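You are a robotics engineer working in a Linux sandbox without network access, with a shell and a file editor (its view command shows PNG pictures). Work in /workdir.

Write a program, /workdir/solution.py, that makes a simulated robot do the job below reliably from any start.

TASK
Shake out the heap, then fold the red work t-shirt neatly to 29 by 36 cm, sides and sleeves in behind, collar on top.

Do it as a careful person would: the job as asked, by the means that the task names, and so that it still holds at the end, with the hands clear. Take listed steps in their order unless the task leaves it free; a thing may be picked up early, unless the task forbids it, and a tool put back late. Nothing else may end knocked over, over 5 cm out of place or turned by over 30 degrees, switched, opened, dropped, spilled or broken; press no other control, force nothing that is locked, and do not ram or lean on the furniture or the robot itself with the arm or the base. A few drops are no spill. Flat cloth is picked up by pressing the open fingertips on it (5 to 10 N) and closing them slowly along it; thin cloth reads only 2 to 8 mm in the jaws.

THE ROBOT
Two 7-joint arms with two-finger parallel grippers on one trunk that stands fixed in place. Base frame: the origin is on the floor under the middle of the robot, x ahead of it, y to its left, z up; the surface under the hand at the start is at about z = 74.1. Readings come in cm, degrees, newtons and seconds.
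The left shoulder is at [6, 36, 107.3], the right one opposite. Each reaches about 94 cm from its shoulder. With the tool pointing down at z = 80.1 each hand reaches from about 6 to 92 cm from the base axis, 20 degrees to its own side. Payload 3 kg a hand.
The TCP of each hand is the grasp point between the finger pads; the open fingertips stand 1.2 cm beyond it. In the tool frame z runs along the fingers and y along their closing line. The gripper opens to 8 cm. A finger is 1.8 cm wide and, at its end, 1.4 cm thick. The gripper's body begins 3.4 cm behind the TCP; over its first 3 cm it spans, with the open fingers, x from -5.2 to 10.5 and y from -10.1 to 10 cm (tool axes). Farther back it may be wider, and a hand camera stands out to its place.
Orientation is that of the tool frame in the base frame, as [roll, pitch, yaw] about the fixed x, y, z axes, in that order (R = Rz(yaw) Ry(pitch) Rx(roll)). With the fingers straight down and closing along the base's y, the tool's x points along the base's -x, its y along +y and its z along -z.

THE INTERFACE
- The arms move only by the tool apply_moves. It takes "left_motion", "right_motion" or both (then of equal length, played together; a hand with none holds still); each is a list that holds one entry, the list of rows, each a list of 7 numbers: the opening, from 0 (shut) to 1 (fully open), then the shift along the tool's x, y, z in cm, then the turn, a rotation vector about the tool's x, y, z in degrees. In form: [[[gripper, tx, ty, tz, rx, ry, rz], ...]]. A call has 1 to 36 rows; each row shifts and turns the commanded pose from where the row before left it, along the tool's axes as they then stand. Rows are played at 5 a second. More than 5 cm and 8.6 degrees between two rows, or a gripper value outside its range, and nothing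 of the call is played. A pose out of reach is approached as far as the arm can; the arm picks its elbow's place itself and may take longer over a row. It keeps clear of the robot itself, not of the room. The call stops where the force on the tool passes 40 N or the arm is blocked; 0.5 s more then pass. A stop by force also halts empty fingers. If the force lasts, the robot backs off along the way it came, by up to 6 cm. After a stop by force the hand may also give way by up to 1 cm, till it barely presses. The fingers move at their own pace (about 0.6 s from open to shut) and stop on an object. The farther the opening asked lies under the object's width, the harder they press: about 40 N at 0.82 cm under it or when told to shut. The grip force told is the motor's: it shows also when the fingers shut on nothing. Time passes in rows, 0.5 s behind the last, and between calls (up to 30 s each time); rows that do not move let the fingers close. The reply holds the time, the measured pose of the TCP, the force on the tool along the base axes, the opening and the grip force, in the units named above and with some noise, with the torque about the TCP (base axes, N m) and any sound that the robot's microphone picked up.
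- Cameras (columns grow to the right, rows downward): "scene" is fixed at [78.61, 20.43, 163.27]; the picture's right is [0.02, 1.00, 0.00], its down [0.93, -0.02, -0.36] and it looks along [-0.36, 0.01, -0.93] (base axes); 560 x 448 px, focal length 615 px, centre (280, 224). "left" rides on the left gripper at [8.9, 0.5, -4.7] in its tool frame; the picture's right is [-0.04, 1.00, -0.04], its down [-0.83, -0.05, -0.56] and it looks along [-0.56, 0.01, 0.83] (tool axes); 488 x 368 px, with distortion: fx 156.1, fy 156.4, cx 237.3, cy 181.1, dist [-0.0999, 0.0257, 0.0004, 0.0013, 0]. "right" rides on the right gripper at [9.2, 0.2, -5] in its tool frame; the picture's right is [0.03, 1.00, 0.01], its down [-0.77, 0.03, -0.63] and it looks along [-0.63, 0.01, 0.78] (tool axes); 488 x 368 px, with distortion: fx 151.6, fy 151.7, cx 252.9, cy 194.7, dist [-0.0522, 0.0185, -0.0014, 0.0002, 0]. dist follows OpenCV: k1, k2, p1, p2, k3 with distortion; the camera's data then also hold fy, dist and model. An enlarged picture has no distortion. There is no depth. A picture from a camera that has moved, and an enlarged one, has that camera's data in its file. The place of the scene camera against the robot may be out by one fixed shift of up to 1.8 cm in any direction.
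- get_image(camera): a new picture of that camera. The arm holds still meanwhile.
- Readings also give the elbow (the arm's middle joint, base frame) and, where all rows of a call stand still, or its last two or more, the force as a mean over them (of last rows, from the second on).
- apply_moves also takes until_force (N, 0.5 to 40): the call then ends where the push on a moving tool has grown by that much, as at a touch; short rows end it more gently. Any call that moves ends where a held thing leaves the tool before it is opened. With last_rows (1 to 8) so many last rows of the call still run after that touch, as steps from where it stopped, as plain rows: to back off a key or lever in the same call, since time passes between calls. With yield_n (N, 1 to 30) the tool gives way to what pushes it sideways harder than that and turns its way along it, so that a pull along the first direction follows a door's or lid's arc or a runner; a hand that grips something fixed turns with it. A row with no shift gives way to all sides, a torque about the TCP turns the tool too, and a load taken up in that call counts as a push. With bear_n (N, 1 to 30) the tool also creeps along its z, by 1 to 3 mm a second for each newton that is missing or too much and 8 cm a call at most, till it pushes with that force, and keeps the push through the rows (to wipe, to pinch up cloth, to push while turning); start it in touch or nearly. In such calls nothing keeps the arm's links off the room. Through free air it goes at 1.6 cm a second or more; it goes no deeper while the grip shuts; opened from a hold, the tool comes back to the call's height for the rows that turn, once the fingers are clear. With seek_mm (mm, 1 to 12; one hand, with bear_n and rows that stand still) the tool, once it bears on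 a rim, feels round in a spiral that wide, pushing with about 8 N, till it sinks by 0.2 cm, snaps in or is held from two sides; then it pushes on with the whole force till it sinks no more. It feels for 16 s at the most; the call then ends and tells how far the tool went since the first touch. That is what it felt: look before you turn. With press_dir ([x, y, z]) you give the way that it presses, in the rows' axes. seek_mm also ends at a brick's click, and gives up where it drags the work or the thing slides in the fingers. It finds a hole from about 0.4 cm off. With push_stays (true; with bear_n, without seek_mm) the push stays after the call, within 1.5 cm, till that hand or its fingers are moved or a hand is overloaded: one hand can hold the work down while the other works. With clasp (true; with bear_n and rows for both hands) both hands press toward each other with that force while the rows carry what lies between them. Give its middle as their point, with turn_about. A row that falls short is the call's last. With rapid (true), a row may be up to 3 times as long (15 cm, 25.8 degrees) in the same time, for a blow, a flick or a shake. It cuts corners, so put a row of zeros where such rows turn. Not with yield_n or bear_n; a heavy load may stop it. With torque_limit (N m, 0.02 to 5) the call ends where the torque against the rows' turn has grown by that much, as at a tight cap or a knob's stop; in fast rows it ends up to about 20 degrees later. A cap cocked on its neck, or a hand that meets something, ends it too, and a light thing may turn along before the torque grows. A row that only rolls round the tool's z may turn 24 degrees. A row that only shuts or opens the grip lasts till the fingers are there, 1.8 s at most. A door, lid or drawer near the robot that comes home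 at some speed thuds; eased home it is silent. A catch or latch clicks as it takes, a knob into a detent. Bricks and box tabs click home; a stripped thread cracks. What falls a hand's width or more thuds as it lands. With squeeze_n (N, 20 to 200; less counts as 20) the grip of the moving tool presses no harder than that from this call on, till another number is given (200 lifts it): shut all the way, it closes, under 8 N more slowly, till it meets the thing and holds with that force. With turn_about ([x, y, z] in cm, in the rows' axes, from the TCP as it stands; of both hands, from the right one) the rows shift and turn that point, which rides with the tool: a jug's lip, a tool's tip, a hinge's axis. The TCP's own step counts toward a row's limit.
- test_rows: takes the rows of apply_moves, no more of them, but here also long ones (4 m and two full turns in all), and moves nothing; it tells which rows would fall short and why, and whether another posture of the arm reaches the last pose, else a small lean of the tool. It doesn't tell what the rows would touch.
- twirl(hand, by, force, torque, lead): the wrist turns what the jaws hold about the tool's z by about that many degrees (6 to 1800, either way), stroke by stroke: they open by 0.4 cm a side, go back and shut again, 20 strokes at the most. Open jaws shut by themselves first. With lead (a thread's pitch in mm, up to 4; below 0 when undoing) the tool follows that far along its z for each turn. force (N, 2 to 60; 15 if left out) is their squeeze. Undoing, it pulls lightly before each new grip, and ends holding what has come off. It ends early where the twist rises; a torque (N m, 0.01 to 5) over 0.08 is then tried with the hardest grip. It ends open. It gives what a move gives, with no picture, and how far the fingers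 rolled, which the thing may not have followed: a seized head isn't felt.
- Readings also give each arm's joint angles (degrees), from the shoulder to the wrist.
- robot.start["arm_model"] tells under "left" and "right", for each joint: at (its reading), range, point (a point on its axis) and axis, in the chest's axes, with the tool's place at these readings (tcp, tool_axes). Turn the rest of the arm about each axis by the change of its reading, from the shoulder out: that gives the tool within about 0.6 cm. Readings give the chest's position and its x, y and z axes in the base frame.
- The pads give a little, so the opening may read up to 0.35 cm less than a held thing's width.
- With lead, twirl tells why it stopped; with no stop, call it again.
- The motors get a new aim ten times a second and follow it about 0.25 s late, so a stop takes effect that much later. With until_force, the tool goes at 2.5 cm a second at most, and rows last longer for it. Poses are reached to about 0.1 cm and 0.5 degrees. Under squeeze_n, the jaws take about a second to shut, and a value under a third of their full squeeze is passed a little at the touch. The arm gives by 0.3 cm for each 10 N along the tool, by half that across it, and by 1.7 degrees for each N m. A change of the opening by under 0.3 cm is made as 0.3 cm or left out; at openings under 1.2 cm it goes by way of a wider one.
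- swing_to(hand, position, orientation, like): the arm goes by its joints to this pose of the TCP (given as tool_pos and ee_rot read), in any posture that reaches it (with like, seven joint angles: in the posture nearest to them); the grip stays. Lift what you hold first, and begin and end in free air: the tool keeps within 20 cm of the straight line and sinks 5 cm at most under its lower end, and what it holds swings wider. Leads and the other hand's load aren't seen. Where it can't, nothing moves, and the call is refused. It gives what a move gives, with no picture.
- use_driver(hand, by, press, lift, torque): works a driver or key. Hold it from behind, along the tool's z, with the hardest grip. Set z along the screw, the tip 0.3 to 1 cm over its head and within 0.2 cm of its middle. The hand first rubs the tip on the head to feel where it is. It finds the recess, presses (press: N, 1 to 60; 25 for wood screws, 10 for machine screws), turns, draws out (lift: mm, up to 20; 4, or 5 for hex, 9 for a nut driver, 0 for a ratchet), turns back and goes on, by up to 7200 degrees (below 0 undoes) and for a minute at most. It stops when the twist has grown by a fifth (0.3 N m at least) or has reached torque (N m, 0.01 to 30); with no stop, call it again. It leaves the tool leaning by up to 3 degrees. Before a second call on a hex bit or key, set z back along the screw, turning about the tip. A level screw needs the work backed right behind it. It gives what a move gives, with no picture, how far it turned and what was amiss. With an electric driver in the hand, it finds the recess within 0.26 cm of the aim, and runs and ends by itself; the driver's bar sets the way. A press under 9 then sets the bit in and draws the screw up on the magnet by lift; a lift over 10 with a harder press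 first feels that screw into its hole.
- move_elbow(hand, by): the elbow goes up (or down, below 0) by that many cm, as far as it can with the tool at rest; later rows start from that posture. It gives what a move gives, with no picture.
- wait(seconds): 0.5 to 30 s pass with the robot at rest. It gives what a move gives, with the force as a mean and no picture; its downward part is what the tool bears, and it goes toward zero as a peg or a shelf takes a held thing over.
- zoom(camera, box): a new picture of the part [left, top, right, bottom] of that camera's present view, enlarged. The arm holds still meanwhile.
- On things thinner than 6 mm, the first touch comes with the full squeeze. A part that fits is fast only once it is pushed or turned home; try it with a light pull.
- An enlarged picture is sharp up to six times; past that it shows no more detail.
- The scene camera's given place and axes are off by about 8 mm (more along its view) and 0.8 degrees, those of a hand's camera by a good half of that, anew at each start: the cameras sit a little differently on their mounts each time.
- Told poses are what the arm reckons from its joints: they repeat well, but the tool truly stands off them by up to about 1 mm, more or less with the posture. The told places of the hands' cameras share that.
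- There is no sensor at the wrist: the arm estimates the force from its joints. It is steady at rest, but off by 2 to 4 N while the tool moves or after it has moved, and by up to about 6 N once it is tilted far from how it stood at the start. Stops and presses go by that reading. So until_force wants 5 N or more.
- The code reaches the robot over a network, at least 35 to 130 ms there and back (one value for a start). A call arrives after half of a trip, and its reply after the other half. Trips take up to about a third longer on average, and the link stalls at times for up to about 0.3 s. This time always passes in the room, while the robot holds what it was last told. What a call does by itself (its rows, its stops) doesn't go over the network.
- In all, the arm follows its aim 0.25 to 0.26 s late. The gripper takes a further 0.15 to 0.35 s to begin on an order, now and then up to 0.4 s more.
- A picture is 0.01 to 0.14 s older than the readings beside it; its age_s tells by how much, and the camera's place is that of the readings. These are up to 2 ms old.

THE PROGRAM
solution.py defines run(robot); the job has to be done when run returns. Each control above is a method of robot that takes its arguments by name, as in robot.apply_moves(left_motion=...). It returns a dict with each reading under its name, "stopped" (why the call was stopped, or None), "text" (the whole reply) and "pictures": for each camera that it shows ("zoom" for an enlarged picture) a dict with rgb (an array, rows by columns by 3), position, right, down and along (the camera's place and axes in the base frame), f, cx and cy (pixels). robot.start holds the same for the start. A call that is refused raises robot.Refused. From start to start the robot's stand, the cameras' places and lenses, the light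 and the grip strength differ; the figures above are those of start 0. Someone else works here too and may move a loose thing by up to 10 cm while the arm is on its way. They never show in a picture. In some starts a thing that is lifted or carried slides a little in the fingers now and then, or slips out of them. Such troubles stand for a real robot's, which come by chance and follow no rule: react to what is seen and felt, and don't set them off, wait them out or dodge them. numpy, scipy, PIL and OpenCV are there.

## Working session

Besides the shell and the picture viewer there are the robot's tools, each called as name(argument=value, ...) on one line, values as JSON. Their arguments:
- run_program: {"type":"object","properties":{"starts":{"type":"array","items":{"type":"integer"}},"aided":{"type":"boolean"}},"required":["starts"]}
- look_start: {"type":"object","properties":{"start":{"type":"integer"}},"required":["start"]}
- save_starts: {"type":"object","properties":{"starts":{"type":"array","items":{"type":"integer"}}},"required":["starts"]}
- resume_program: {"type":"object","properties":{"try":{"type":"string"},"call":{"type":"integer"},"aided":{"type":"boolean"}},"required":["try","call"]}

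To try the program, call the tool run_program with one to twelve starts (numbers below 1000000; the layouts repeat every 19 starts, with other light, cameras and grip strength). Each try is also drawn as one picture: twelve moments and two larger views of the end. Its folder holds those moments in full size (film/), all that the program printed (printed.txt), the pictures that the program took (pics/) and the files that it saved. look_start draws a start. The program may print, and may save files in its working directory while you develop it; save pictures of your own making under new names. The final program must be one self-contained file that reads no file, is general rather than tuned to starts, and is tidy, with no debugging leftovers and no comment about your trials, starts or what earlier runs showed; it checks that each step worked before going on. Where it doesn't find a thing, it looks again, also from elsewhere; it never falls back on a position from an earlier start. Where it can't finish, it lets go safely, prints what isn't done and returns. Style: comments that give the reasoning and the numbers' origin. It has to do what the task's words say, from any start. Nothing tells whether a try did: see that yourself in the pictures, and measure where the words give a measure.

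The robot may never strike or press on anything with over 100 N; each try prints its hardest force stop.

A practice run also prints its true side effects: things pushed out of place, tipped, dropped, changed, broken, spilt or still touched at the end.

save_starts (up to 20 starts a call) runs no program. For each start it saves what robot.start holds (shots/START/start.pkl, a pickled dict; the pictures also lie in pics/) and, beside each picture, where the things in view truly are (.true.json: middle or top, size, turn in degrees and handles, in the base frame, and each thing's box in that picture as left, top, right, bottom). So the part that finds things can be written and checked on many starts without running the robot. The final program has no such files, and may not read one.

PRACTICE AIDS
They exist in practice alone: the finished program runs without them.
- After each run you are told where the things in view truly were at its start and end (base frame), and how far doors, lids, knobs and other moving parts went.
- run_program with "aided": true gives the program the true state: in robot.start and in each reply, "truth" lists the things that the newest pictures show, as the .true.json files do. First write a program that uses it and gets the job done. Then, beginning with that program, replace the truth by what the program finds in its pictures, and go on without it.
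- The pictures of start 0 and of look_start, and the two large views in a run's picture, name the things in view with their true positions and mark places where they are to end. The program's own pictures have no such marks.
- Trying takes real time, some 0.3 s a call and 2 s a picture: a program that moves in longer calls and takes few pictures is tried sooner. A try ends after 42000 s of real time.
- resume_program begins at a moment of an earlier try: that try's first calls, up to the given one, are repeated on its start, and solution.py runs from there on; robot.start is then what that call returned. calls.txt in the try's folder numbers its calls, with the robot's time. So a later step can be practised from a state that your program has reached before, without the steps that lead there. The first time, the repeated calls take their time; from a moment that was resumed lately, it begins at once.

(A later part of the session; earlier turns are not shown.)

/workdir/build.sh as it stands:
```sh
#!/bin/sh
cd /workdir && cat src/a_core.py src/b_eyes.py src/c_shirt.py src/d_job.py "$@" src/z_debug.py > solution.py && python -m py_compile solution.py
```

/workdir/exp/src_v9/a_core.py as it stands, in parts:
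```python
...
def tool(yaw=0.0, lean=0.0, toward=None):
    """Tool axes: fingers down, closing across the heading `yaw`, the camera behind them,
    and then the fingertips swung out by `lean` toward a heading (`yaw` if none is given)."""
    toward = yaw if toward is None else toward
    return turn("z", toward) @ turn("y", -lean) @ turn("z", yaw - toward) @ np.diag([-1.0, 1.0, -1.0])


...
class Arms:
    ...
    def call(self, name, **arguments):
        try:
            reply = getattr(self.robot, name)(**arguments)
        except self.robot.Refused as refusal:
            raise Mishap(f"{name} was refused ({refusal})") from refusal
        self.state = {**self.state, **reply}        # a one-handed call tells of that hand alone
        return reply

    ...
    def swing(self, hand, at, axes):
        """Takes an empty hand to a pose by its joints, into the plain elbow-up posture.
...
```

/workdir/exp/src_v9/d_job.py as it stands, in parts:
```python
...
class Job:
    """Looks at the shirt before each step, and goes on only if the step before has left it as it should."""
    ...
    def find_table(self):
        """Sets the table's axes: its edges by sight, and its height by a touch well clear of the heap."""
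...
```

View /workdir/view/a.png

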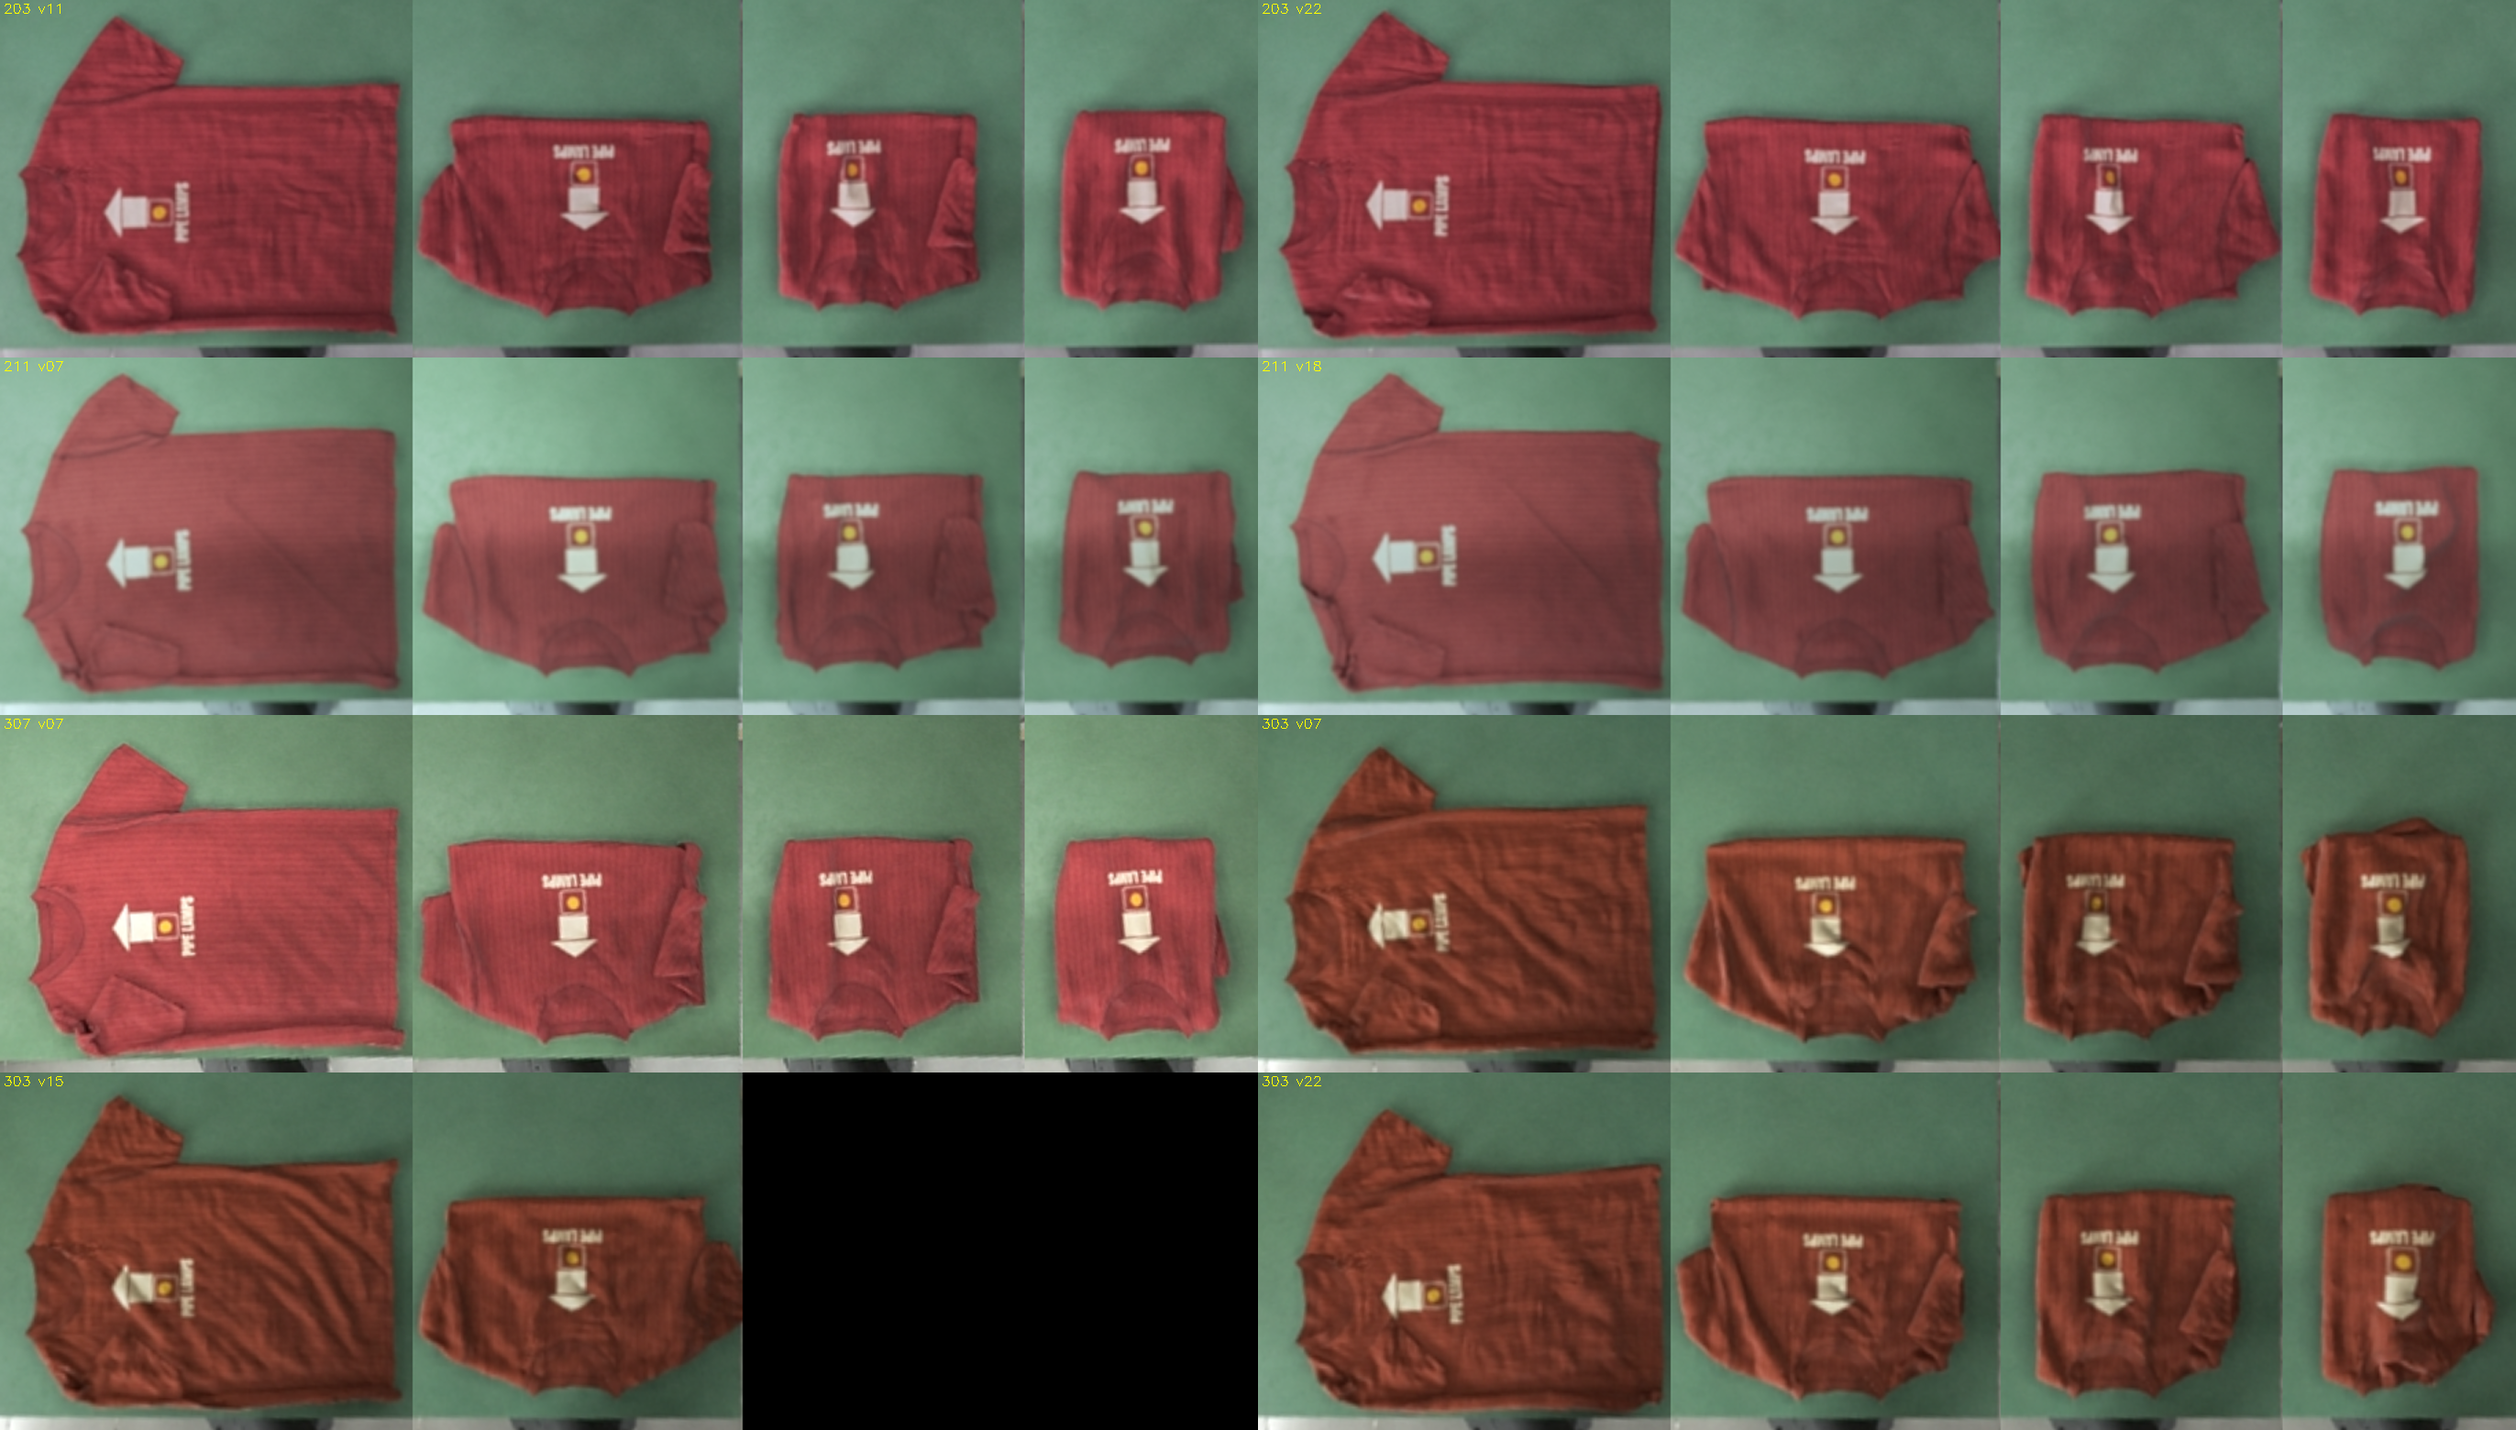

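```bash
cd /workdir && python tools/tuckgaps.py runs/019_* | cut -c1-200
```

```text
200  1 hem (29,4) | R 2.0/2NS 1.9/7N 1.9/6N/g0.49 2.9/2N/g0.49 | L 1.7/3NS 1.6/8N 1.7/9N/g0.7 3.0/5N/g0.7 
200 -1 hem (27,-1) | R 1.9/2NS 1.9/8N 1.9/10N/g0.43 2.9/1N/g0.43 | L 1.7/3NS 1.7/8N 1.7/9N/g0.62 3.0/3N/g0.62 
201  1 hem (8,-2) | R 1.8/8N 1.8/7N/g0.77 3.0/0N/g0.38 | L 1.7/7N 1.7/7N/g0.62 3.0/0N/g0.6 
202  1 hem (30,2) | R 1.9/3NS 1.8/7N 1.8/7N/g0.48 2.9/4N/g0.46 | L 1.8/1NS 1.7/7N 1.7/8N/g0.51 2.9/-0N/g0.51 
202 -1 hem (29,5) | R 1.9/4NS 1.8/11N 1.8/10N/g0.75 3.0/3N/g0.44 | L 1.7/2NS 1.6/6N 1.7/6N/g0.61 3.0/-1N/g0.54 
203  1 hem (30,2) | R 2.0/2NS 1.9/7N 1.9/8N/g0.34 2.0/2N 2.0/3NS 1.9/8N 1.9/8N/g0.32 2.0/2N 1.9/4NS 1.9/8N 1.9/8N/g0.75 3.0/1N/g0.48 | L 1.7/2NS 1.6/7N 1.6/7N/g0.45 3.4/0N/g0.43 
203 -1 hem (30,4) | R 2.0/3NS 1.9/11N 2.0/8N/g0.83 3.0/3N/g0.8 | L 1.8/-0NS 1.7/4N 1.6/7N/g0.56 2.9/3N/g0.54 
203  1 hem (30,4) | R 2.0/2NS 1.9/7N 1.9/8N/g0.45 3.0/2N/g0.45 | L 1.7/4NS 1.6/6N 1.7/8N/g0.7 2.9/-2N/g0.7 
203 -1 hem (31,2) | R 2.0/2NS 1.9/8N 1.9/9N/g0.88 3.0/2N/g0.58 | L 1.8/1NS 1.6/5N 1.7/5N/g0.69 3.0/-1N/g0.67 
204  1 hem (30,1) | R 1.9/3NS 1.8/8N 1.9/10N/g0.7 2.9/2N/g0.41 | L 1.7/3NS 1.7/6N 1.7/10N/g0.3 3.0/2N/g0.3 
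204 -1 hem (31,4) | R 1.9/3NS 1.9/8N 1.9/9N/g0.44 2.9/2N/g0.44 | L 1.8/4NS 1.7/6N 1.7/7N/g0.37 3.1/3N/g0.37 
205  1 hem (30,8) | R 1.8/5N 1.8/6N/g0.66 3.2/-1N/g0.62 | L 1.6/8N 1.6/8N/g0.37 3.0/-2N/g0.35 
205 -1 hem (31,1) | R 1.9/4NS 1.8/8N 1.8/8N/g0.83 2.9/2N/g0.46 | L 1.7/0NS 1.7/4N 1.7/5N/g0.66 3.0/-2N/g0.62 
208  1 hem (29,5) | R 2.0/2NS 1.9/8N 1.9/3NS/g1.82 2.0/3N/g0.47 3.0/3N/g0.47 | L 1.8/2NS 1.7/7N 1.7/4NS/g1.66 1.8/2N/g0.83 3.0/2N/g0.4 
208 -1 hem (28,5) | R 2.0/2NS 1.9/10N 1.9/10N/g0.7 3.0/3N/g0.68 | L 1.8/3NS 1.7/7N 1.6/7N/g0.81 2.9/0N/g0.77 
209  1 hem (29,6) | R 1.9/3NS 1.8/8N 1.8/8N/g0.84 2.9/2N/g0.77 | L 1.8/2NS 1.7/6N 1.7/8N/g0.77 3.0/2N/g0.38 
209 -1 hem (31,1) | R 1.9/5NS 1.8/10N 1.8/10N/g0.65 2.9/2N/g0.62 | L 1.8/2NS 1.7/6N 1.7/8N/g0.82 2.9/1N/g0.36 
210  1 hem (29,5) | R 2.0/2NS 1.9/7N 1.9/7N/g0.41 2.9/2N/g0.38 | L 2.0/1N 1.8/2NS 1.7/6N 1.7/8N/g0.58 3.0/2N/g0.55 
210 -1 hem (32,3) | R 2.0/3NS 1.9/8N 1.9/9N/g0.46 2.9/1N/g0.46 | L 1.7/2NS 1.7/6N 1.7/8N/g0.67 3.0/1N/g0.64 
211  1 hem (29,5) | R 2.0/2NS 2.0/5N 2.0/9N/g0.3 2.0/3N 2.0/2NS 1.9/8N 2.0/9N/g0.51 2.9/3N/g0.51 | L 1.8/2NS 1.6/7N 1.6/8N/g0.3 3.2/-1N/g0.3 
211 -1 MISHAP a hand fell short of its aim
211 -1 hem (30,3) | R 1.9/2NS 1.8/11N 1.8/9N/g0.84 3.0/0N/g0.51 | L 1.8/0NS 1.7/4N 1.7/6N/g0.69 3.0/2N/g0.69 
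211  1 hem (29,6) | R 2.0/2NS 1.9/8N 1.9/7N/g0.33 2.0/1N 2.0/1NS 1.9/6N 2.0/8N/g0.45 2.9/-2N/g0.45 | L 1.8/1NS 1.6/6N 1.7/6N/g0.87 3.3/-0N/g0.84 
211 -1 hem (13,-4) | R 1.9/0NS 1.8/9N 1.8/7N/g0.66 2.9/0N/g0.33 | L 1.8/1NS 1.7/6N 1.7/6N/g0.72 2.9/0N/g0.72 
```

```bash
cd /workdir && ls runs/020_start307/pics | head -40; ls runs/020_start307; grep -n "zip(HANDS, (" exp/d_job_v5.py exp/src_v*/d_job.py | cut -c1-200; tail -42 runs/020_start307/calls.txt | cut -c1-140; cat exp/t_again.py; cat tools/replay.py
```

```text
000_left.json
000_left.png
000_right.json
000_right.png
000_scene.json
000_scene.png
004_zoom.json
004_zoom.png
005_zoom.json
005_zoom.png
013_zoom.json
013_zoom.png
023_zoom.json
023_zoom.png
027_zoom.json
027_zoom.png
044_zoom.json
044_zoom.png
046_zoom.json
046_zoom.png
050_zoom.json
050_zoom.png
070_zoom.json
070_zoom.png
073_zoom.json
073_zoom.png
077_zoom.json
077_zoom.png
095_zoom.json
095_zoom.png
097_zoom.json
097_zoom.png
101_zoom.json
101_zoom.png
118_zoom.json
118_zoom.png
120_zoom.json
120_zoom.png
124_zoom.json
124_zoom.png
calls.txt
film
film.png
pics
printed.txt
solution.py
v01_c4.jpg
v01_c4.pkl
v02_c5.jpg
v02_c5.pkl
v03_c13.jpg
v03_c13.pkl
v04_c50.jpg
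v04_c50.pkl
v05_c77.jpg
v05_c77.pkl
v06_c101.jpg
v06_c101.pkl
v07_c124.jpg
v07_c124.pkl
v08_c147.jpg
v08_c147.pkl
v09_c165.jpg
v09_c165.pkl
v10_c184.jpg
v10_c184.pkl
exp/d_job_v5.py:384:                           for hand, pull in zip(HANDS, (-0.5, 0.5)))
exp/src_v5/d_job.py:384:                           for hand, pull in zip(HANDS, (-0.5, 0.5)))
exp/src_v6/d_job.py:398:                           for hand, taut in zip(HANDS, (-0.5, 0.5)))
exp/src_v7/d_job.py:417:        points = {hand: packet.origin + [side * across, distance] @ packet.axes for hand, distance in zip(HANDS, (3.0, 24.5))}
exp/src_v7/d_job.py:429:                           for hand, taut in zip(HANDS, (-0.5, 0.5)))
exp/src_v8/d_job.py:434:        points = {hand: packet.origin + [side * across, distance] @ packet.axes for hand, distance in zip(HANDS, (3.0, 24.5))}
exp/src_v8/d_job.py:446:                           for hand, taut in zip(HANDS, (-0.5, 0.5)))
exp/src_v9/d_job.py:440:                  for hand, distance in zip(HANDS, (3.0, 24.5))}
exp/src_v9/d_job.py:452:                           for hand, taut in zip(HANDS, (-0.5, 0.5)))
108 286.1 s apply_moves
109 289.1 s swing_to
110 289.2 s zoom
111 292.6 s swing_to
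112 292.6 s zoom
113 297.7 s swing_to
114 302.3 s swing_to
115 302.3 s zoom
116 307.9 s swing_to
117 312.7 s swing_to
118 314.6 s apply_moves
119 315.7 s apply_moves
120 316.8 s apply_moves
121 324.0 s apply_moves
122 329.8 s apply_moves
123 330.9 s apply_moves
124 333.6 s apply_moves
125 335.7 s swing_to
126 335.7 s zoom
127 338.3 s swing_to
128 338.4 s zoom
129 344.2 s swing_to
130 348.8 s swing_to
131 348.8 s zoom
132 354.1 s swing_to
133 359.3 s swing_to
134 361.2 s apply_moves
135 362.3 s apply_moves
136 363.7 s apply_moves
137 364.4 s apply_moves
138 371.6 s apply_moves
139 378.0 s apply_moves
140 379.2 s apply_moves
141 381.7 s apply_moves
142 384.0 s swing_to
143 384.1 s zoom
144 387.5 s swing_to
145 387.6 s zoom
146 392.7 s swing_to
147 397.3 s swing_to
148 397.3 s zoom
149 402.2 s swing_to

def run(robot):
    job = restore(robot); arms, hands = job.arms, job.hands
    hands.used = set(HANDS)
    class P: pass
    p = P(); p.heading = job.case["packet"][2]; p.axes = np.stack([along(p.heading - 90), along(p.heading)])
    p.origin = arms.position("left")[:2] - np.array([WIDTH / 2 - 1, 3.0]) @ p.axes
    pinch = Hands.pinch; Hands.pinch = lambda self, grips: None
    job.tuck(p, 1)
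    Hands.pinch = pinch
    job.steps = 20
    job.step()
    Packet(job.look()); portrait(job)
"""Rebuilds the top views of a tidy run from its pics: writes vNN_cNN.pkl/.jpg and prints the measures."""
import sys,json; sys.path.insert(0,'/workdir/tools')
from offline import *
g=load_src('src/a_core.py','src/b_eyes.py','src/c_shirt.py'); g['log']=lambda *a:None
start=pickle.load(open('/workdir/shots/0/start.pkl','rb'))
for d in sys.argv[1:]:
    class R:
        class Refused(Exception): pass
        def zoom(s,**k): return dict(pictures=dict(zoom=s.pic))
    r=R(); r.start=dict(start,pictures={h:loadpic(d+f'/pics/000_{h}.png') for h in ('left','right')})
    a=g['Arms'](r); e=g['Eyes'](a); n=0; story=[]
    for f in sorted(glob.glob(d+'/pics/*_zoom.png'),key=lambda f:int(f.split('/')[-1].split('_')[0])):
        j=json.load(open(f[:-4]+'.json'))
        r.pic=loadpic(f)
        if r.pic['along'][2]>-0.93 or r.pic['position'][2]<135: continue
        if n==0: e.survey()
        v=e.top_view(); n+=1; name=f"{d}/v{n:02d}_c{int(f.split('/')[-1].split('_')[0])}"
        pickle.dump(dict(low=v.grid.low,shape=v.grid.shape,rgb=cv2.imencode('.png',e.colours('left',e.grid.level(0.5))[0])[1],cloth=np.packbits(v.cloth),truth=None,origin=a.frame.origin,axes=a.frame.axes,deep=e.deep,clutter=e.clutter,grey=e.grey),open(name+'.pkl','wb'))
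        cv2.imwrite(name+'.jpg',canvas(load_view(g,name+'.pkl')))
    print(d,n)
```

```bash
cd /workdir && python tools/tuckgaps.py runs/014_* runs/015_* runs/018_* 2>&1 | cut -c1-170
```

```text
101  1 hem (29,6) | R 2.0/3NS 1.9/6N 2.0/8N/g0.88 2.9/1N/g0.53 | L 1.7/2NS 1.6/8N 1.6/8N/g0.72 2.9/-0N/g0.72 
101 -1 hem (32,3) | R 2.0/3NS 1.9/10N 2.0/10N/g0.59 3.0/2N/g0.59 | L 1.7/2NS 1.6/6N 1.6/6N/g0.74 2.9/-1N/g0.73 
104  1 hem (31,4) | R 1.9/1NS 1.8/6N 1.8/6N/g0.82 2.9/1N/g0.46 | L 1.7/2NS 1.6/5N 1.6/6N/g0.23 3.0/2N/g0.23 
104 -1 hem (31,1) | R 1.9/3NS 1.8/8N 1.8/11N/g0.46 2.9/-1N/g0.46 | L 1.7/2NS 1.6/6N 1.6/7N/g0.53 3.0/1N/g0.53 
108  1 hem (32,5) | R 1.9/3NS 1.8/6N 1.8/6N/g0.47 3.0/2N/g0.47 | L 1.7/-1NS 1.7/6N 1.7/6N/g0.78 3.0/0N/g0.78 
108 -1 hem (31,3) | R 1.9/4NS 1.8/8N 1.8/10N/g0.7 2.9/2N/g0.7 | L 2.0/-2N 1.8/-0NS 1.7/5N 1.7/5N/g0.86 3.0/-1N/g0.36 
109  1 hem (20,-5) | R 2.0/2NS 1.9/8N 1.9/9N/g0.32 2.8/-0N/g0.32 | L 1.7/1NS 1.7/6N 1.7/5N/g0.6 2.9/-0N/g0.58 
109 -1 hem (26,12) | R 2.0/11N 2.2/3NS/g1.64 2.2/2N/g0.88 3.0/2N/g0.84 | L 1.9/0NS 1.7/4N 1.8/2NS/g1.8 1.9/1N/g0.66 3.1/2N/g0.68 
110  1 hem (29,0) | R 1.9/1NS 1.8/6N 1.8/7N/g0.45 2.9/0N/g0.45 | L 1.8/5NS 1.7/7N 1.7/10N/g0.79 3.0/1N/g0.77 
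110 -1 hem (32,6) | R 1.9/3NS 1.8/8N 1.8/9N/g0.81 2.9/1N/g0.49 | L 1.8/5NS 1.7/7N 1.7/8N/g0.88 2.9/2N/g0.88 
113  1 hem (29,1) | R 2.0/3NS 1.9/6N 2.0/-1NS/g1.8 2.0/-2N/g0.72 3.0/-2N/g0.72 | L 2.0/-1N 1.7/2NS 1.6/7N 1.7/1NS/g1.8 1.8/0N/g0.36 3.0/1N/g0.32 
113 -1 hem (31,8) | R 1.9/7N 1.9/5N/g0.5 3.1/-2N/g0.47 | L 2.0/-0N 1.6/7N 1.6/7N/g0.5 3.1/0N/g0.5 
115  1 hem (28,3) | R 1.9/1NS 1.9/5N 1.9/8N/g0.72 3.0/1N/g0.72 | L 2.0/-0N 1.8/3NS 1.7/8N 1.7/10N/g0.6 3.0/3N/g0.6 
115 -1 hem (32,8) | R 1.9/3NS 1.9/10N 1.9/10N/g0.8 2.9/0N/g0.7 | L 1.8/3NS 1.7/8N 1.7/8N/g0.78 3.0/2N/g0.38 
116  1 hem (28,-3) | R 1.9/2NS 1.8/7N 1.8/9N/g0.49 3.0/1N/g0.49 | L 1.8/3NS 1.7/7N 1.7/8N/g0.49 3.0/2N/g0.49 
116 -1 hem (33,14) | R 1.9/2NS 1.8/11N 1.8/12N/g0.66 2.8/-1N/g0.66 | L 1.8/2NS 1.7/5N 1.7/6N/g0.53 2.8/1N/g0.53 
117  1 hem (15,-0) | R 1.9/0NS 1.8/6N 1.8/6N/g0.36 2.9/-1N/g0.36 | L 1.8/1NS 1.7/5N 1.7/6N/g0.4 2.9/-2N/g0.4 
118  1 hem (28,0) | R 1.9/8N 1.9/7N/g0.84 3.1/0N/g0.75 | L 1.6/6N 1.6/7N/g0.39 3.0/1N/g0.36 
118  1 hem (30,7) | R 1.9/7N 1.9/6N/g0.54 3.1/2N/g0.51 | L 1.6/7N 1.6/6N/g0.36 3.1/1N/g0.36 
118 -1 hem (30,3) | R 1.9/1NS 1.8/12N 1.8/9N/g0.54 2.9/2N/g0.51 | L 1.7/1NS 1.6/5N 1.7/5N/g0.84 3.1/2N/g0.39 
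100 1 MISHAP practice slip
100  1 hem (30,7) | R 1.8/10N 1.8/8N/g0.4 1.9/4N 1.9/7NS 1.8/12N 1.8/11N/g0.56 3.0/4N/g0.56 | L 1.6/9N 1.6/7N/g0.36 3.5/1N/g0.36 
100 -1 hem (28,1) | R 1.8/10N 1.8/9N/g0.32 1.9/7N 1.9/6NS 1.8/14N 1.8/13N/g0.84 3.0/4N/g0.8 | L 1.6/8N 1.6/8N/g0.68 3.4/-0N/g0.4 
103  1 hem (31,6) | R 1.9/5NS 1.9/7N 1.9/9N/g0.78 2.9/3N/g0.46 | L 1.7/2NS 1.6/8N 1.6/8N/g0.75 2.9/1N/g0.75 
103 -1 MISHAP practice slip
103  1 hem (30,8) | R 2.0/8N 2.1/11N/g0.49 3.0/3N/g0.49 | L 1.7/2NS 1.6/5N 1.6/6N/g0.83 3.0/2N/g0.82 
103 -1 hem (32,3) | R 2.0/3NS 1.9/9N 1.9/11N/g0.78 2.8/3N/g0.77 | L 1.7/3NS 1.6/5N 1.6/8N/g0.83 3.0/1N/g0.29 
106  1 hem (30,8) | R 2.1/8N/g0.78 3.0/2N/g0.71 | L 2.0/3N 1.7/5NS 1.7/8N 1.6/10N/g0.48 3.0/2N/g0.44 
106 -1 hem (32,1) | R 1.9/3NS 1.9/9N 1.8/10N/g0.82 3.0/2N/g0.82 | L 1.8/4NS 1.7/8N 1.6/8N/g0.75 2.9/2N/g0.71 
112 1 MISHAP practice slip
114  1 hem (28,5) | R 1.9/2NS 1.9/6N 1.9/8N/g0.64 3.0/2N/g0.61 | L 1.7/2NS 1.6/7N 1.6/8N/g0.55 2.9/1N/g0.52 
114 -1 hem (27,2) | R 1.9/5NS 1.8/11N 1.8/11N/g0.72 3.0/3N/g0.43 | L 1.8/1NS 1.7/5N 1.7/5N/g0.58 3.0/2N/g0.58 
t14  1 hem (29,5) | R 1.9/2NS 1.9/8N 1.8/7N/g0.67 3.0/2N/g0.67 | L 1.7/-1NS 1.6/5N 1.6/6N/g0.63 3.0/-1N/g0.59 
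t14 -1 hem (30,3) | R 1.9/3NS 1.8/11N 1.9/11N/g0.67 3.0/2N/g0.67 | L 1.7/1NS 1.7/5N 1.7/5N/g0.7 2.9/-3N/g0.7 
rt6  1 hem (30,9) | R 1.9/3NS 1.9/7N 1.9/7N/g0.39 2.0/1N 1.9/8N 1.9/8N/g0.86 2.9/1N/g0.86 | L 2.0/-0N 1.7/1NS 1.6/6N 1.7/7N/g0.73 2.9/1N/g0.73 
rt6 -1 hem (26,1) | R 2.0/11N 2.0/11N/g0.39 1.9/4NS 1.8/12N 1.8/12N/g0.57 2.8/-0N/g0.57 | L 1.8/1NS 1.7/7N 1.7/6N/g0.6 3.2/1N/g0.6 
rt9  1 hem (30,4) | R 1.9/3NS 1.8/7N 1.8/8N/g0.61 2.9/2N/g0.61 | L 1.8/2NS 1.7/6N 1.7/6N/g0.61 3.0/-0N/g0.61 
rt9 -1 hem (15,-5) | R 2.0/12N 2.0/14N/g0.42 2.9/2N/g0.38 | L 1.8/1NS 1.7/4N 1.8/7N/g0.77 3.0/1N/g0.74 
```

```bash
cd /workdir && ls runs/019_start203/*.pkl | sed -n 11,15p; ls runs/019_start211/*.pkl | sed -n 7,12p; grep -n "^\[19[0-9]\]" runs/019_start203/log.txt | cut -c1-150; sed -n 188,197p runs/019_start203/calls.txt; grep -n "^\[1[3-5][0-9]\]" runs/019_start211/log.txt | cut -c1-130; cat tools/mock.py | head -80
```

```text
runs/019_start203/v11_c151.pkl
runs/019_start203/v12_c171.pkl
runs/019_start203/v13_c200.pkl
runs/019_start203/v14_c217.pkl
runs/019_start203/v15_c228.pkl
runs/019_start211/v07_c96.pkl
runs/019_start211/v08_c115.pkl
runs/019_start211/v09_c138.pkl
runs/019_start211/v10_c157.pkl
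runs/019_start211/v11_c174.pkl
runs/019_start211/v12_c188.pkl
623:[190] apply_moves step/tuck/pinch_again/gather/play [3] {} t=449.4 real=5911 
626:[191] apply_moves step/tuck/play [26, 26] {} t=455.2 real=6006 
630:[192] apply_moves step/tuck/release/play [1, 1] {} t=456.3 real=6028 
634:[193] apply_moves step/tuck/release/play [7, 7] {'rapid': True} t=458.4 real=6048 
638:[194] swing_to step/look/shed/swing [] {'hand': 'left'} t=460.7 real=6050 
640:[195] zoom look/shed/cloth_on/red_in_air [] {'camera': 'left', 'box': [121, 228, 360, 313]} t=460.7 real=6050 
642:[196] swing_to step/look/shed/swing [] {'hand': 'right'} t=462.7 real=6051 
644:[197] zoom look/shed/cloth_on/red_in_air [] {'camera': 'right', 'box': [69, 242, 358, 353]} t=462.7 real=6052 
646:[198] swing_to step/look/lookouts/park/swing [] {'hand': 'right'} t=467.7 real=6055 
648:[199] swing_to step/look/lookouts/swing [] {'hand': 'left'} t=472.1 real=6058 
188 441.1 s apply_moves
189 441.9 s apply_moves
190 449.4 s apply_moves
191 455.2 s apply_moves
192 456.3 s apply_moves
193 458.4 s apply_moves
194 460.7 s swing_to
195 460.8 s zoom
196 462.7 s swing_to
197 462.7 s zoom
441:[130] apply_moves step/tuck/release/play [1, 1] {} t=325.1 real=3741 
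445:[131] apply_moves step/tuck/release/play [7, 7] {'rapid': True} t=327.1 real=3769 
449:[132] swing_to step/look/shed/swing [] {'hand': 'left'} t=329.4 real=3770 
451:[133] zoom look/shed/cloth_on/red_in_air [] {'camera': 'left', 'box': [63, 231, 369, 340]} t=329.4 real=3771 
453:[134] swing_to step/look/shed/swing [] {'hand': 'right'} t=332.1 real=3772 
455:[135] zoom look/shed/cloth_on/red_in_air [] {'camera': 'right', 'box': [111, 215, 367, 312]} t=332.1 real=3774 
457:[136] swing_to step/look/lookouts/park/swing [] {'hand': 'right'} t=337.2 real=3777 
459:[137] swing_to step/look/lookouts/swing [] {'hand': 'left'} t=341.8 real=3779 
461:[138] zoom step/look/top_view [] {'camera': 'left', 'box': [0, 19, 395, 273]} t=341.8 real=3780 
465:[139] swing_to step/tuck/pinch/swing [] {'hand': 'right'} t=347.8 real=3783 
467:[140] swing_to step/tuck/pinch/swing [] {'hand': 'left'} t=353.1 real=3787 
469:[141] apply_moves tuck/pinch/gather/play [6, 6] {} t=354.8 real=3788 
472:[142] apply_moves step/tuck/pinch/gather/play [2, 2] {} t=355.8 real=3794 
476:[143] apply_moves step/tuck/pinch/gather/play [3, 3] {'until_force': 9} t=357.3 real=3829 STOP stopped in row 3 (right hand): 
480:[144] apply_moves step/tuck/pinch/gather/play [1, 1] {} t=358.1 real=3845 
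484:[145] apply_moves step/tuck/pinch/gather/play [3, 3] {} t=361.8 real=3932 
489:[146] apply_moves step/tuck/pinch_again/play [3] {} t=364.7 real=4019 
492:[147] apply_moves tuck/pinch_again/gather/play [2] {} t=365.7 real=4042 
497:[148] apply_moves recover/let_go/release/play [1, 1] {} t=372.3 real=4192 
501:[149] apply_moves recover/let_go/release/play [6, 6] {'rapid': True} t=374.2 real=4210 
505:[150] apply_moves recover/let_go/play [6, 6] {'rapid': True} t=376.8 real=4211 
508:[151] swing_to step/look/shed/swing [] {'hand': 'left'} t=378.6 real=4212 
510:[152] zoom look/shed/cloth_on/red_in_air [] {'camera': 'left', 'box': [63, 231, 369, 340]} t=378.6 real=4213 
512:[153] swing_to step/look/shed/swing [] {'hand': 'right'} t=381.7 real=4215 
514:[154] zoom look/shed/cloth_on/red_in_air [] {'camera': 'right', 'box': [111, 215, 367, 312]} t=381.7 real=4216 
516:[155] swing_to step/look/lookouts/park/swing [] {'hand': 'right'} t=386.8 real=4219 
518:[156] swing_to step/look/lookouts/swing [] {'hand': 'left'} t=392.1 real=4222 
520:[157] zoom step/look/top_view [] {'camera': 'left', 'box': [0, 19, 395, 274]} t=392.1 real=4223 
524:[158] swing_to step/tuck/pinch/swing [] {'hand': 'right'} t=397.4 real=4226 
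526:[159] swing_to step/tuck/pinch/swing [] {'hand': 'left'} t=402.7 real=4230 
"""Kinematic dry run: python tools/mock.py view.pkl[:folds[:opened]] ..."""
import sys,time; sys.path.insert(0,'/workdir/tools')
from offline import *
from scipy.spatial.transform import Rotation as Rot
g=load_src('src/a_core.py','src/b_eyes.py','src/c_shirt.py','src/d_job.py')
np.set_printoptions(precision=1,suppress=True,linewidth=200)
VERB='-v' in sys.argv
class R:
    class Refused(Exception): pass
    def __init__(s):
        s.start=pickle.load(open('/workdir/shots/0/start.pkl','rb')); s.s={k:v for k,v in s.start.items() if k!='pictures'}; s.s['stopped']=None
    def swing_to(s,hand,position,orientation,like=None):
        s.s[hand+'_tool_pos']=position; s.s[hand+'_ee_rot']=orientation; return dict(s.s)
    def wait(s,**k): return dict(s.s)
    def apply_moves(s,**k):
        for h in ('left','right'):
            if h+'_motion' in k:
                p=np.array(s.s[h+'_tool_pos'],float); M=g['turn']('xyz',s.s[h+'_ee_rot']); sp=[];near=[]
                for r in k[h+'_motion'][0]:
                    f=3 if k.get('rapid') else 1
                    assert np.linalg.norm(r[1:4])<=5*f and np.linalg.norm(r[4:])<=8.6*f and 0<=r[0]<=1,r
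                    p=p+M@r[1:4]; M=M@Rot.from_rotvec(r[4:],degrees=True).as_matrix()
                    a=s.arms; q=a.frame.from_base(p); sp.append(a.spare_reach(h,q,a.frame.axes.T@M)); near.append(np.linalg.norm((q-a.shoulder(h))[:2]))
                s.s[h+'_tool_pos']=p.tolist(); s.s[h+'_ee_rot']=Rot.from_matrix(M).as_euler('xyz',degrees=True).tolist(); s.s[h+'_finger_gap']=max(r[0]*8,0.35)
                if VERB or min(sp)<0 or min(near)<24: print('   ',h[0],len(sp),q,'lean %.0f'%np.degrees(np.arccos(min(1,-M[2,2]))),'spare %.1f near %.0f'%(min(sp),min(near)))
        return dict(s.s)
for arg in sys.argv[1:]:
    if arg=='-v': continue
    f,*st=arg.split(':'); v=load_view(g,f); r=R(); job=g['Job'](r); r.arms=job.arms
    job.arms.frame=g['Frame'](v.d['origin'],g['heading'](v.d['axes'][:,0])); e=job.eyes
    e.deep,e.clutter,e.grid=v.d['deep'],np.array([29,94.]),v.grid
    e.top_view=lambda *a,**k: v; e.cloth_on=lambda h: False
    e.hanging_length=lambda *a: 77.; job.table_known=True; job.spreads=2; job.steps=5
    t=time.time(); print(f,'sh',job.arms.shoulder('left')[:2],job.arms.shoulder('right')[:2],round(time.time()-t,1))
    if st: job.stage=g[["SPREAD","HALVED","HALF_TUCKED","FOLDED"][int(st[0])]]
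    try: job.step()
    except g['Mishap'] as m: print('MISHAP',m); job.recover()

    job.recover(); job.look()
```

```bash
cd /workdir && cat runs/020_start307/pics/004_zoom.json; echo; cat runs/020_start307/pics/005_zoom.json; echo; python - <<'E'
import json,glob,cv2
print(cv2.imread('/workdir/runs/020_start307/pics/005_zoom.png').shape)
for f in glob.glob('/workdir/shots/0/pics/*scene*.true.json'):
    for t in json.load(open(f)) if isinstance(json.load(open(f)),list) else json.load(open(f)).get('things',[]): print(str(t)[:300])
E
cat tools/geo.py
```

```text
{"position": [66.67, 26.74, 147.22], "right": [0.0951, -0.9947, -0.0395], "down": [-0.9541, -0.1024, 0.2813], "along": [-0.2839, 0.011, -0.9588], "f": 147.7, "cx": 234.8, "cy": 216.1, "age_s": 0.026}
{"position": [66.67, 26.75, 147.22], "right": [0.0956, -0.9947, -0.0393], "down": [-0.9541, -0.1028, 0.2813], "along": [-0.2839, 0.0106, -0.9588], "f": 190.5, "cx": 220.5, "cy": 271.8, "age_s": 0.035}
(372, 488, 3)
{'name': 'red work t-shirt', 'centre': [66.4, 26.1, 77.9], 'corners': [[48.2, 29.7, 74.9], [59.1, 14.1, 74.3], [76.2, 19.7, 75.1], [73.8, 36.4, 80.8]], 'top_z': 86.5, 'own_corners': [[67.4, 33.2, 74.3], [67.1, 23.2, 74.3], [48.3, 28.9, 74.2], [73.8, 30.1, 74.2]], 'lies_open': 0.14, 'neck': [60.5, 19
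import numpy as np, cv2, json, pickle
def project(pic, P):
    P=np.asarray(P,float); d=P-np.asarray(pic['position'])
    z=d@np.asarray(pic['along']); zz=np.where(z>1e-3,z,1e-3)
    x=d@np.asarray(pic['right'])/zz; y=d@np.asarray(pic['down'])/zz
    r2=x*x+y*y
    ok=z>1e-3
    if pic.get('dist') is not None:
        k1,k2,p1,p2,k3=pic['dist']
        s=1+k1*r2+k2*r2**2+k3*r2**3
        x,y=x*s+2*p1*x*y+p2*(r2+2*x*x), y*s+p1*(r2+2*y*y)+2*p2*x*y
        ok&=r2<6
    return np.stack([pic['cx']+pic['f']*x, pic['cy']+pic.get('fy',pic['f'])*y],-1), ok
def ortho(pic,z,x0=0,x1=120,y0=-60,y1=110,s=3):
    xs=np.arange(x1,x0,-1/s); ys=np.arange(y1,y0,-1/s)
    X,Y=np.meshgrid(xs,ys,indexing='ij')
    uv,ok=project(pic,np.stack([X,Y,np.full_like(X,z)],-1))
    uv[~ok]=-10
    return cv2.remap(np.ascontiguousarray(pic['rgb']),uv[...,0].astype('f4'),uv[...,1].astype('f4'),cv2.INTER_LINEAR)
def grid(im,x0=0,x1=120,y0=-60,y1=110,s=3,step=20):
    im=im.copy()
    for x in range(int(np.ceil(x0/step))*step,x1,step):
        r=int((x1-x)*s); cv2.line(im,(0,r),(im.shape[1],r),(90,90,90),1); cv2.putText(im,str(x),(0,r),0,.35,(255,255,0),1)
    for y in range(int(np.ceil(y0/step))*step,y1,step):
        c=int((y1-y)*s); cv2.line(im,(c,0),(c,im.shape[0]),(90,90,90),1); cv2.putText(im,str(y),(c,im.shape[0]-3),0,.35,(255,255,0),1)
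    return im
def loadpic(png):
    p=json.load(open(png[:-4]+'.json')); p['rgb']=cv2.imread(png)[...,::-1].copy()
    for k in ('position','right','down','along'): p[k]=np.array(p[k])
    return p
```

View /workdir/runs/020_start307/pics/013_zoom.png

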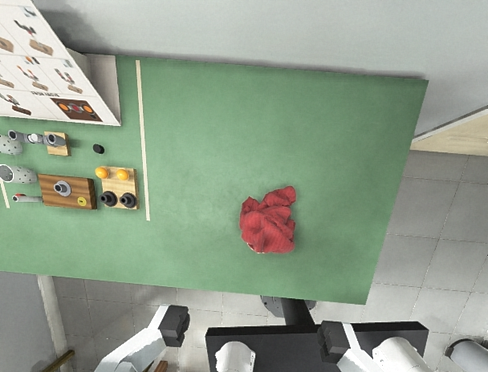

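```bash
cd /workdir && cat > exp/t_calib.py <<'E'

def run(robot):
    job = Job(robot); arms = job.arms
    job.find_table()
    shots = []
    for at, axes in [((14, 22, 25), tool(0)), ((12, 16, 25), tool(-90)), ((12, 22, 25), tool(180)), ((16, 16, 25), tool(45)),
                     ((12, 12, 25), tool(-135)), ((14, 50, 25), tool(90)), ((14, 50, 25), tool(-90)), ((24, 30, 45), tool(0)),
                     ((31, 48, 65), tool(180, 22, 0))]:
        try:
            arms.swing("left", at, axes)
            shots.append(arms.call("zoom", camera="left", box=[0, 0, 488, 368])["pictures"]["zoom"])
        except Mishap as m:
            print(at, m); shots.append(None)
    import pickle
    pickle.dump(dict(shots=shots, origin=arms.frame.origin, axes=arms.frame.axes, deep=job.eyes.deep, clutter=job.eyes.clutter, grey=job.eyes.grey), open("calib.pkl", "wb"))
E
./build.sh exp/t_calib.py
```

```text
(no output)
```

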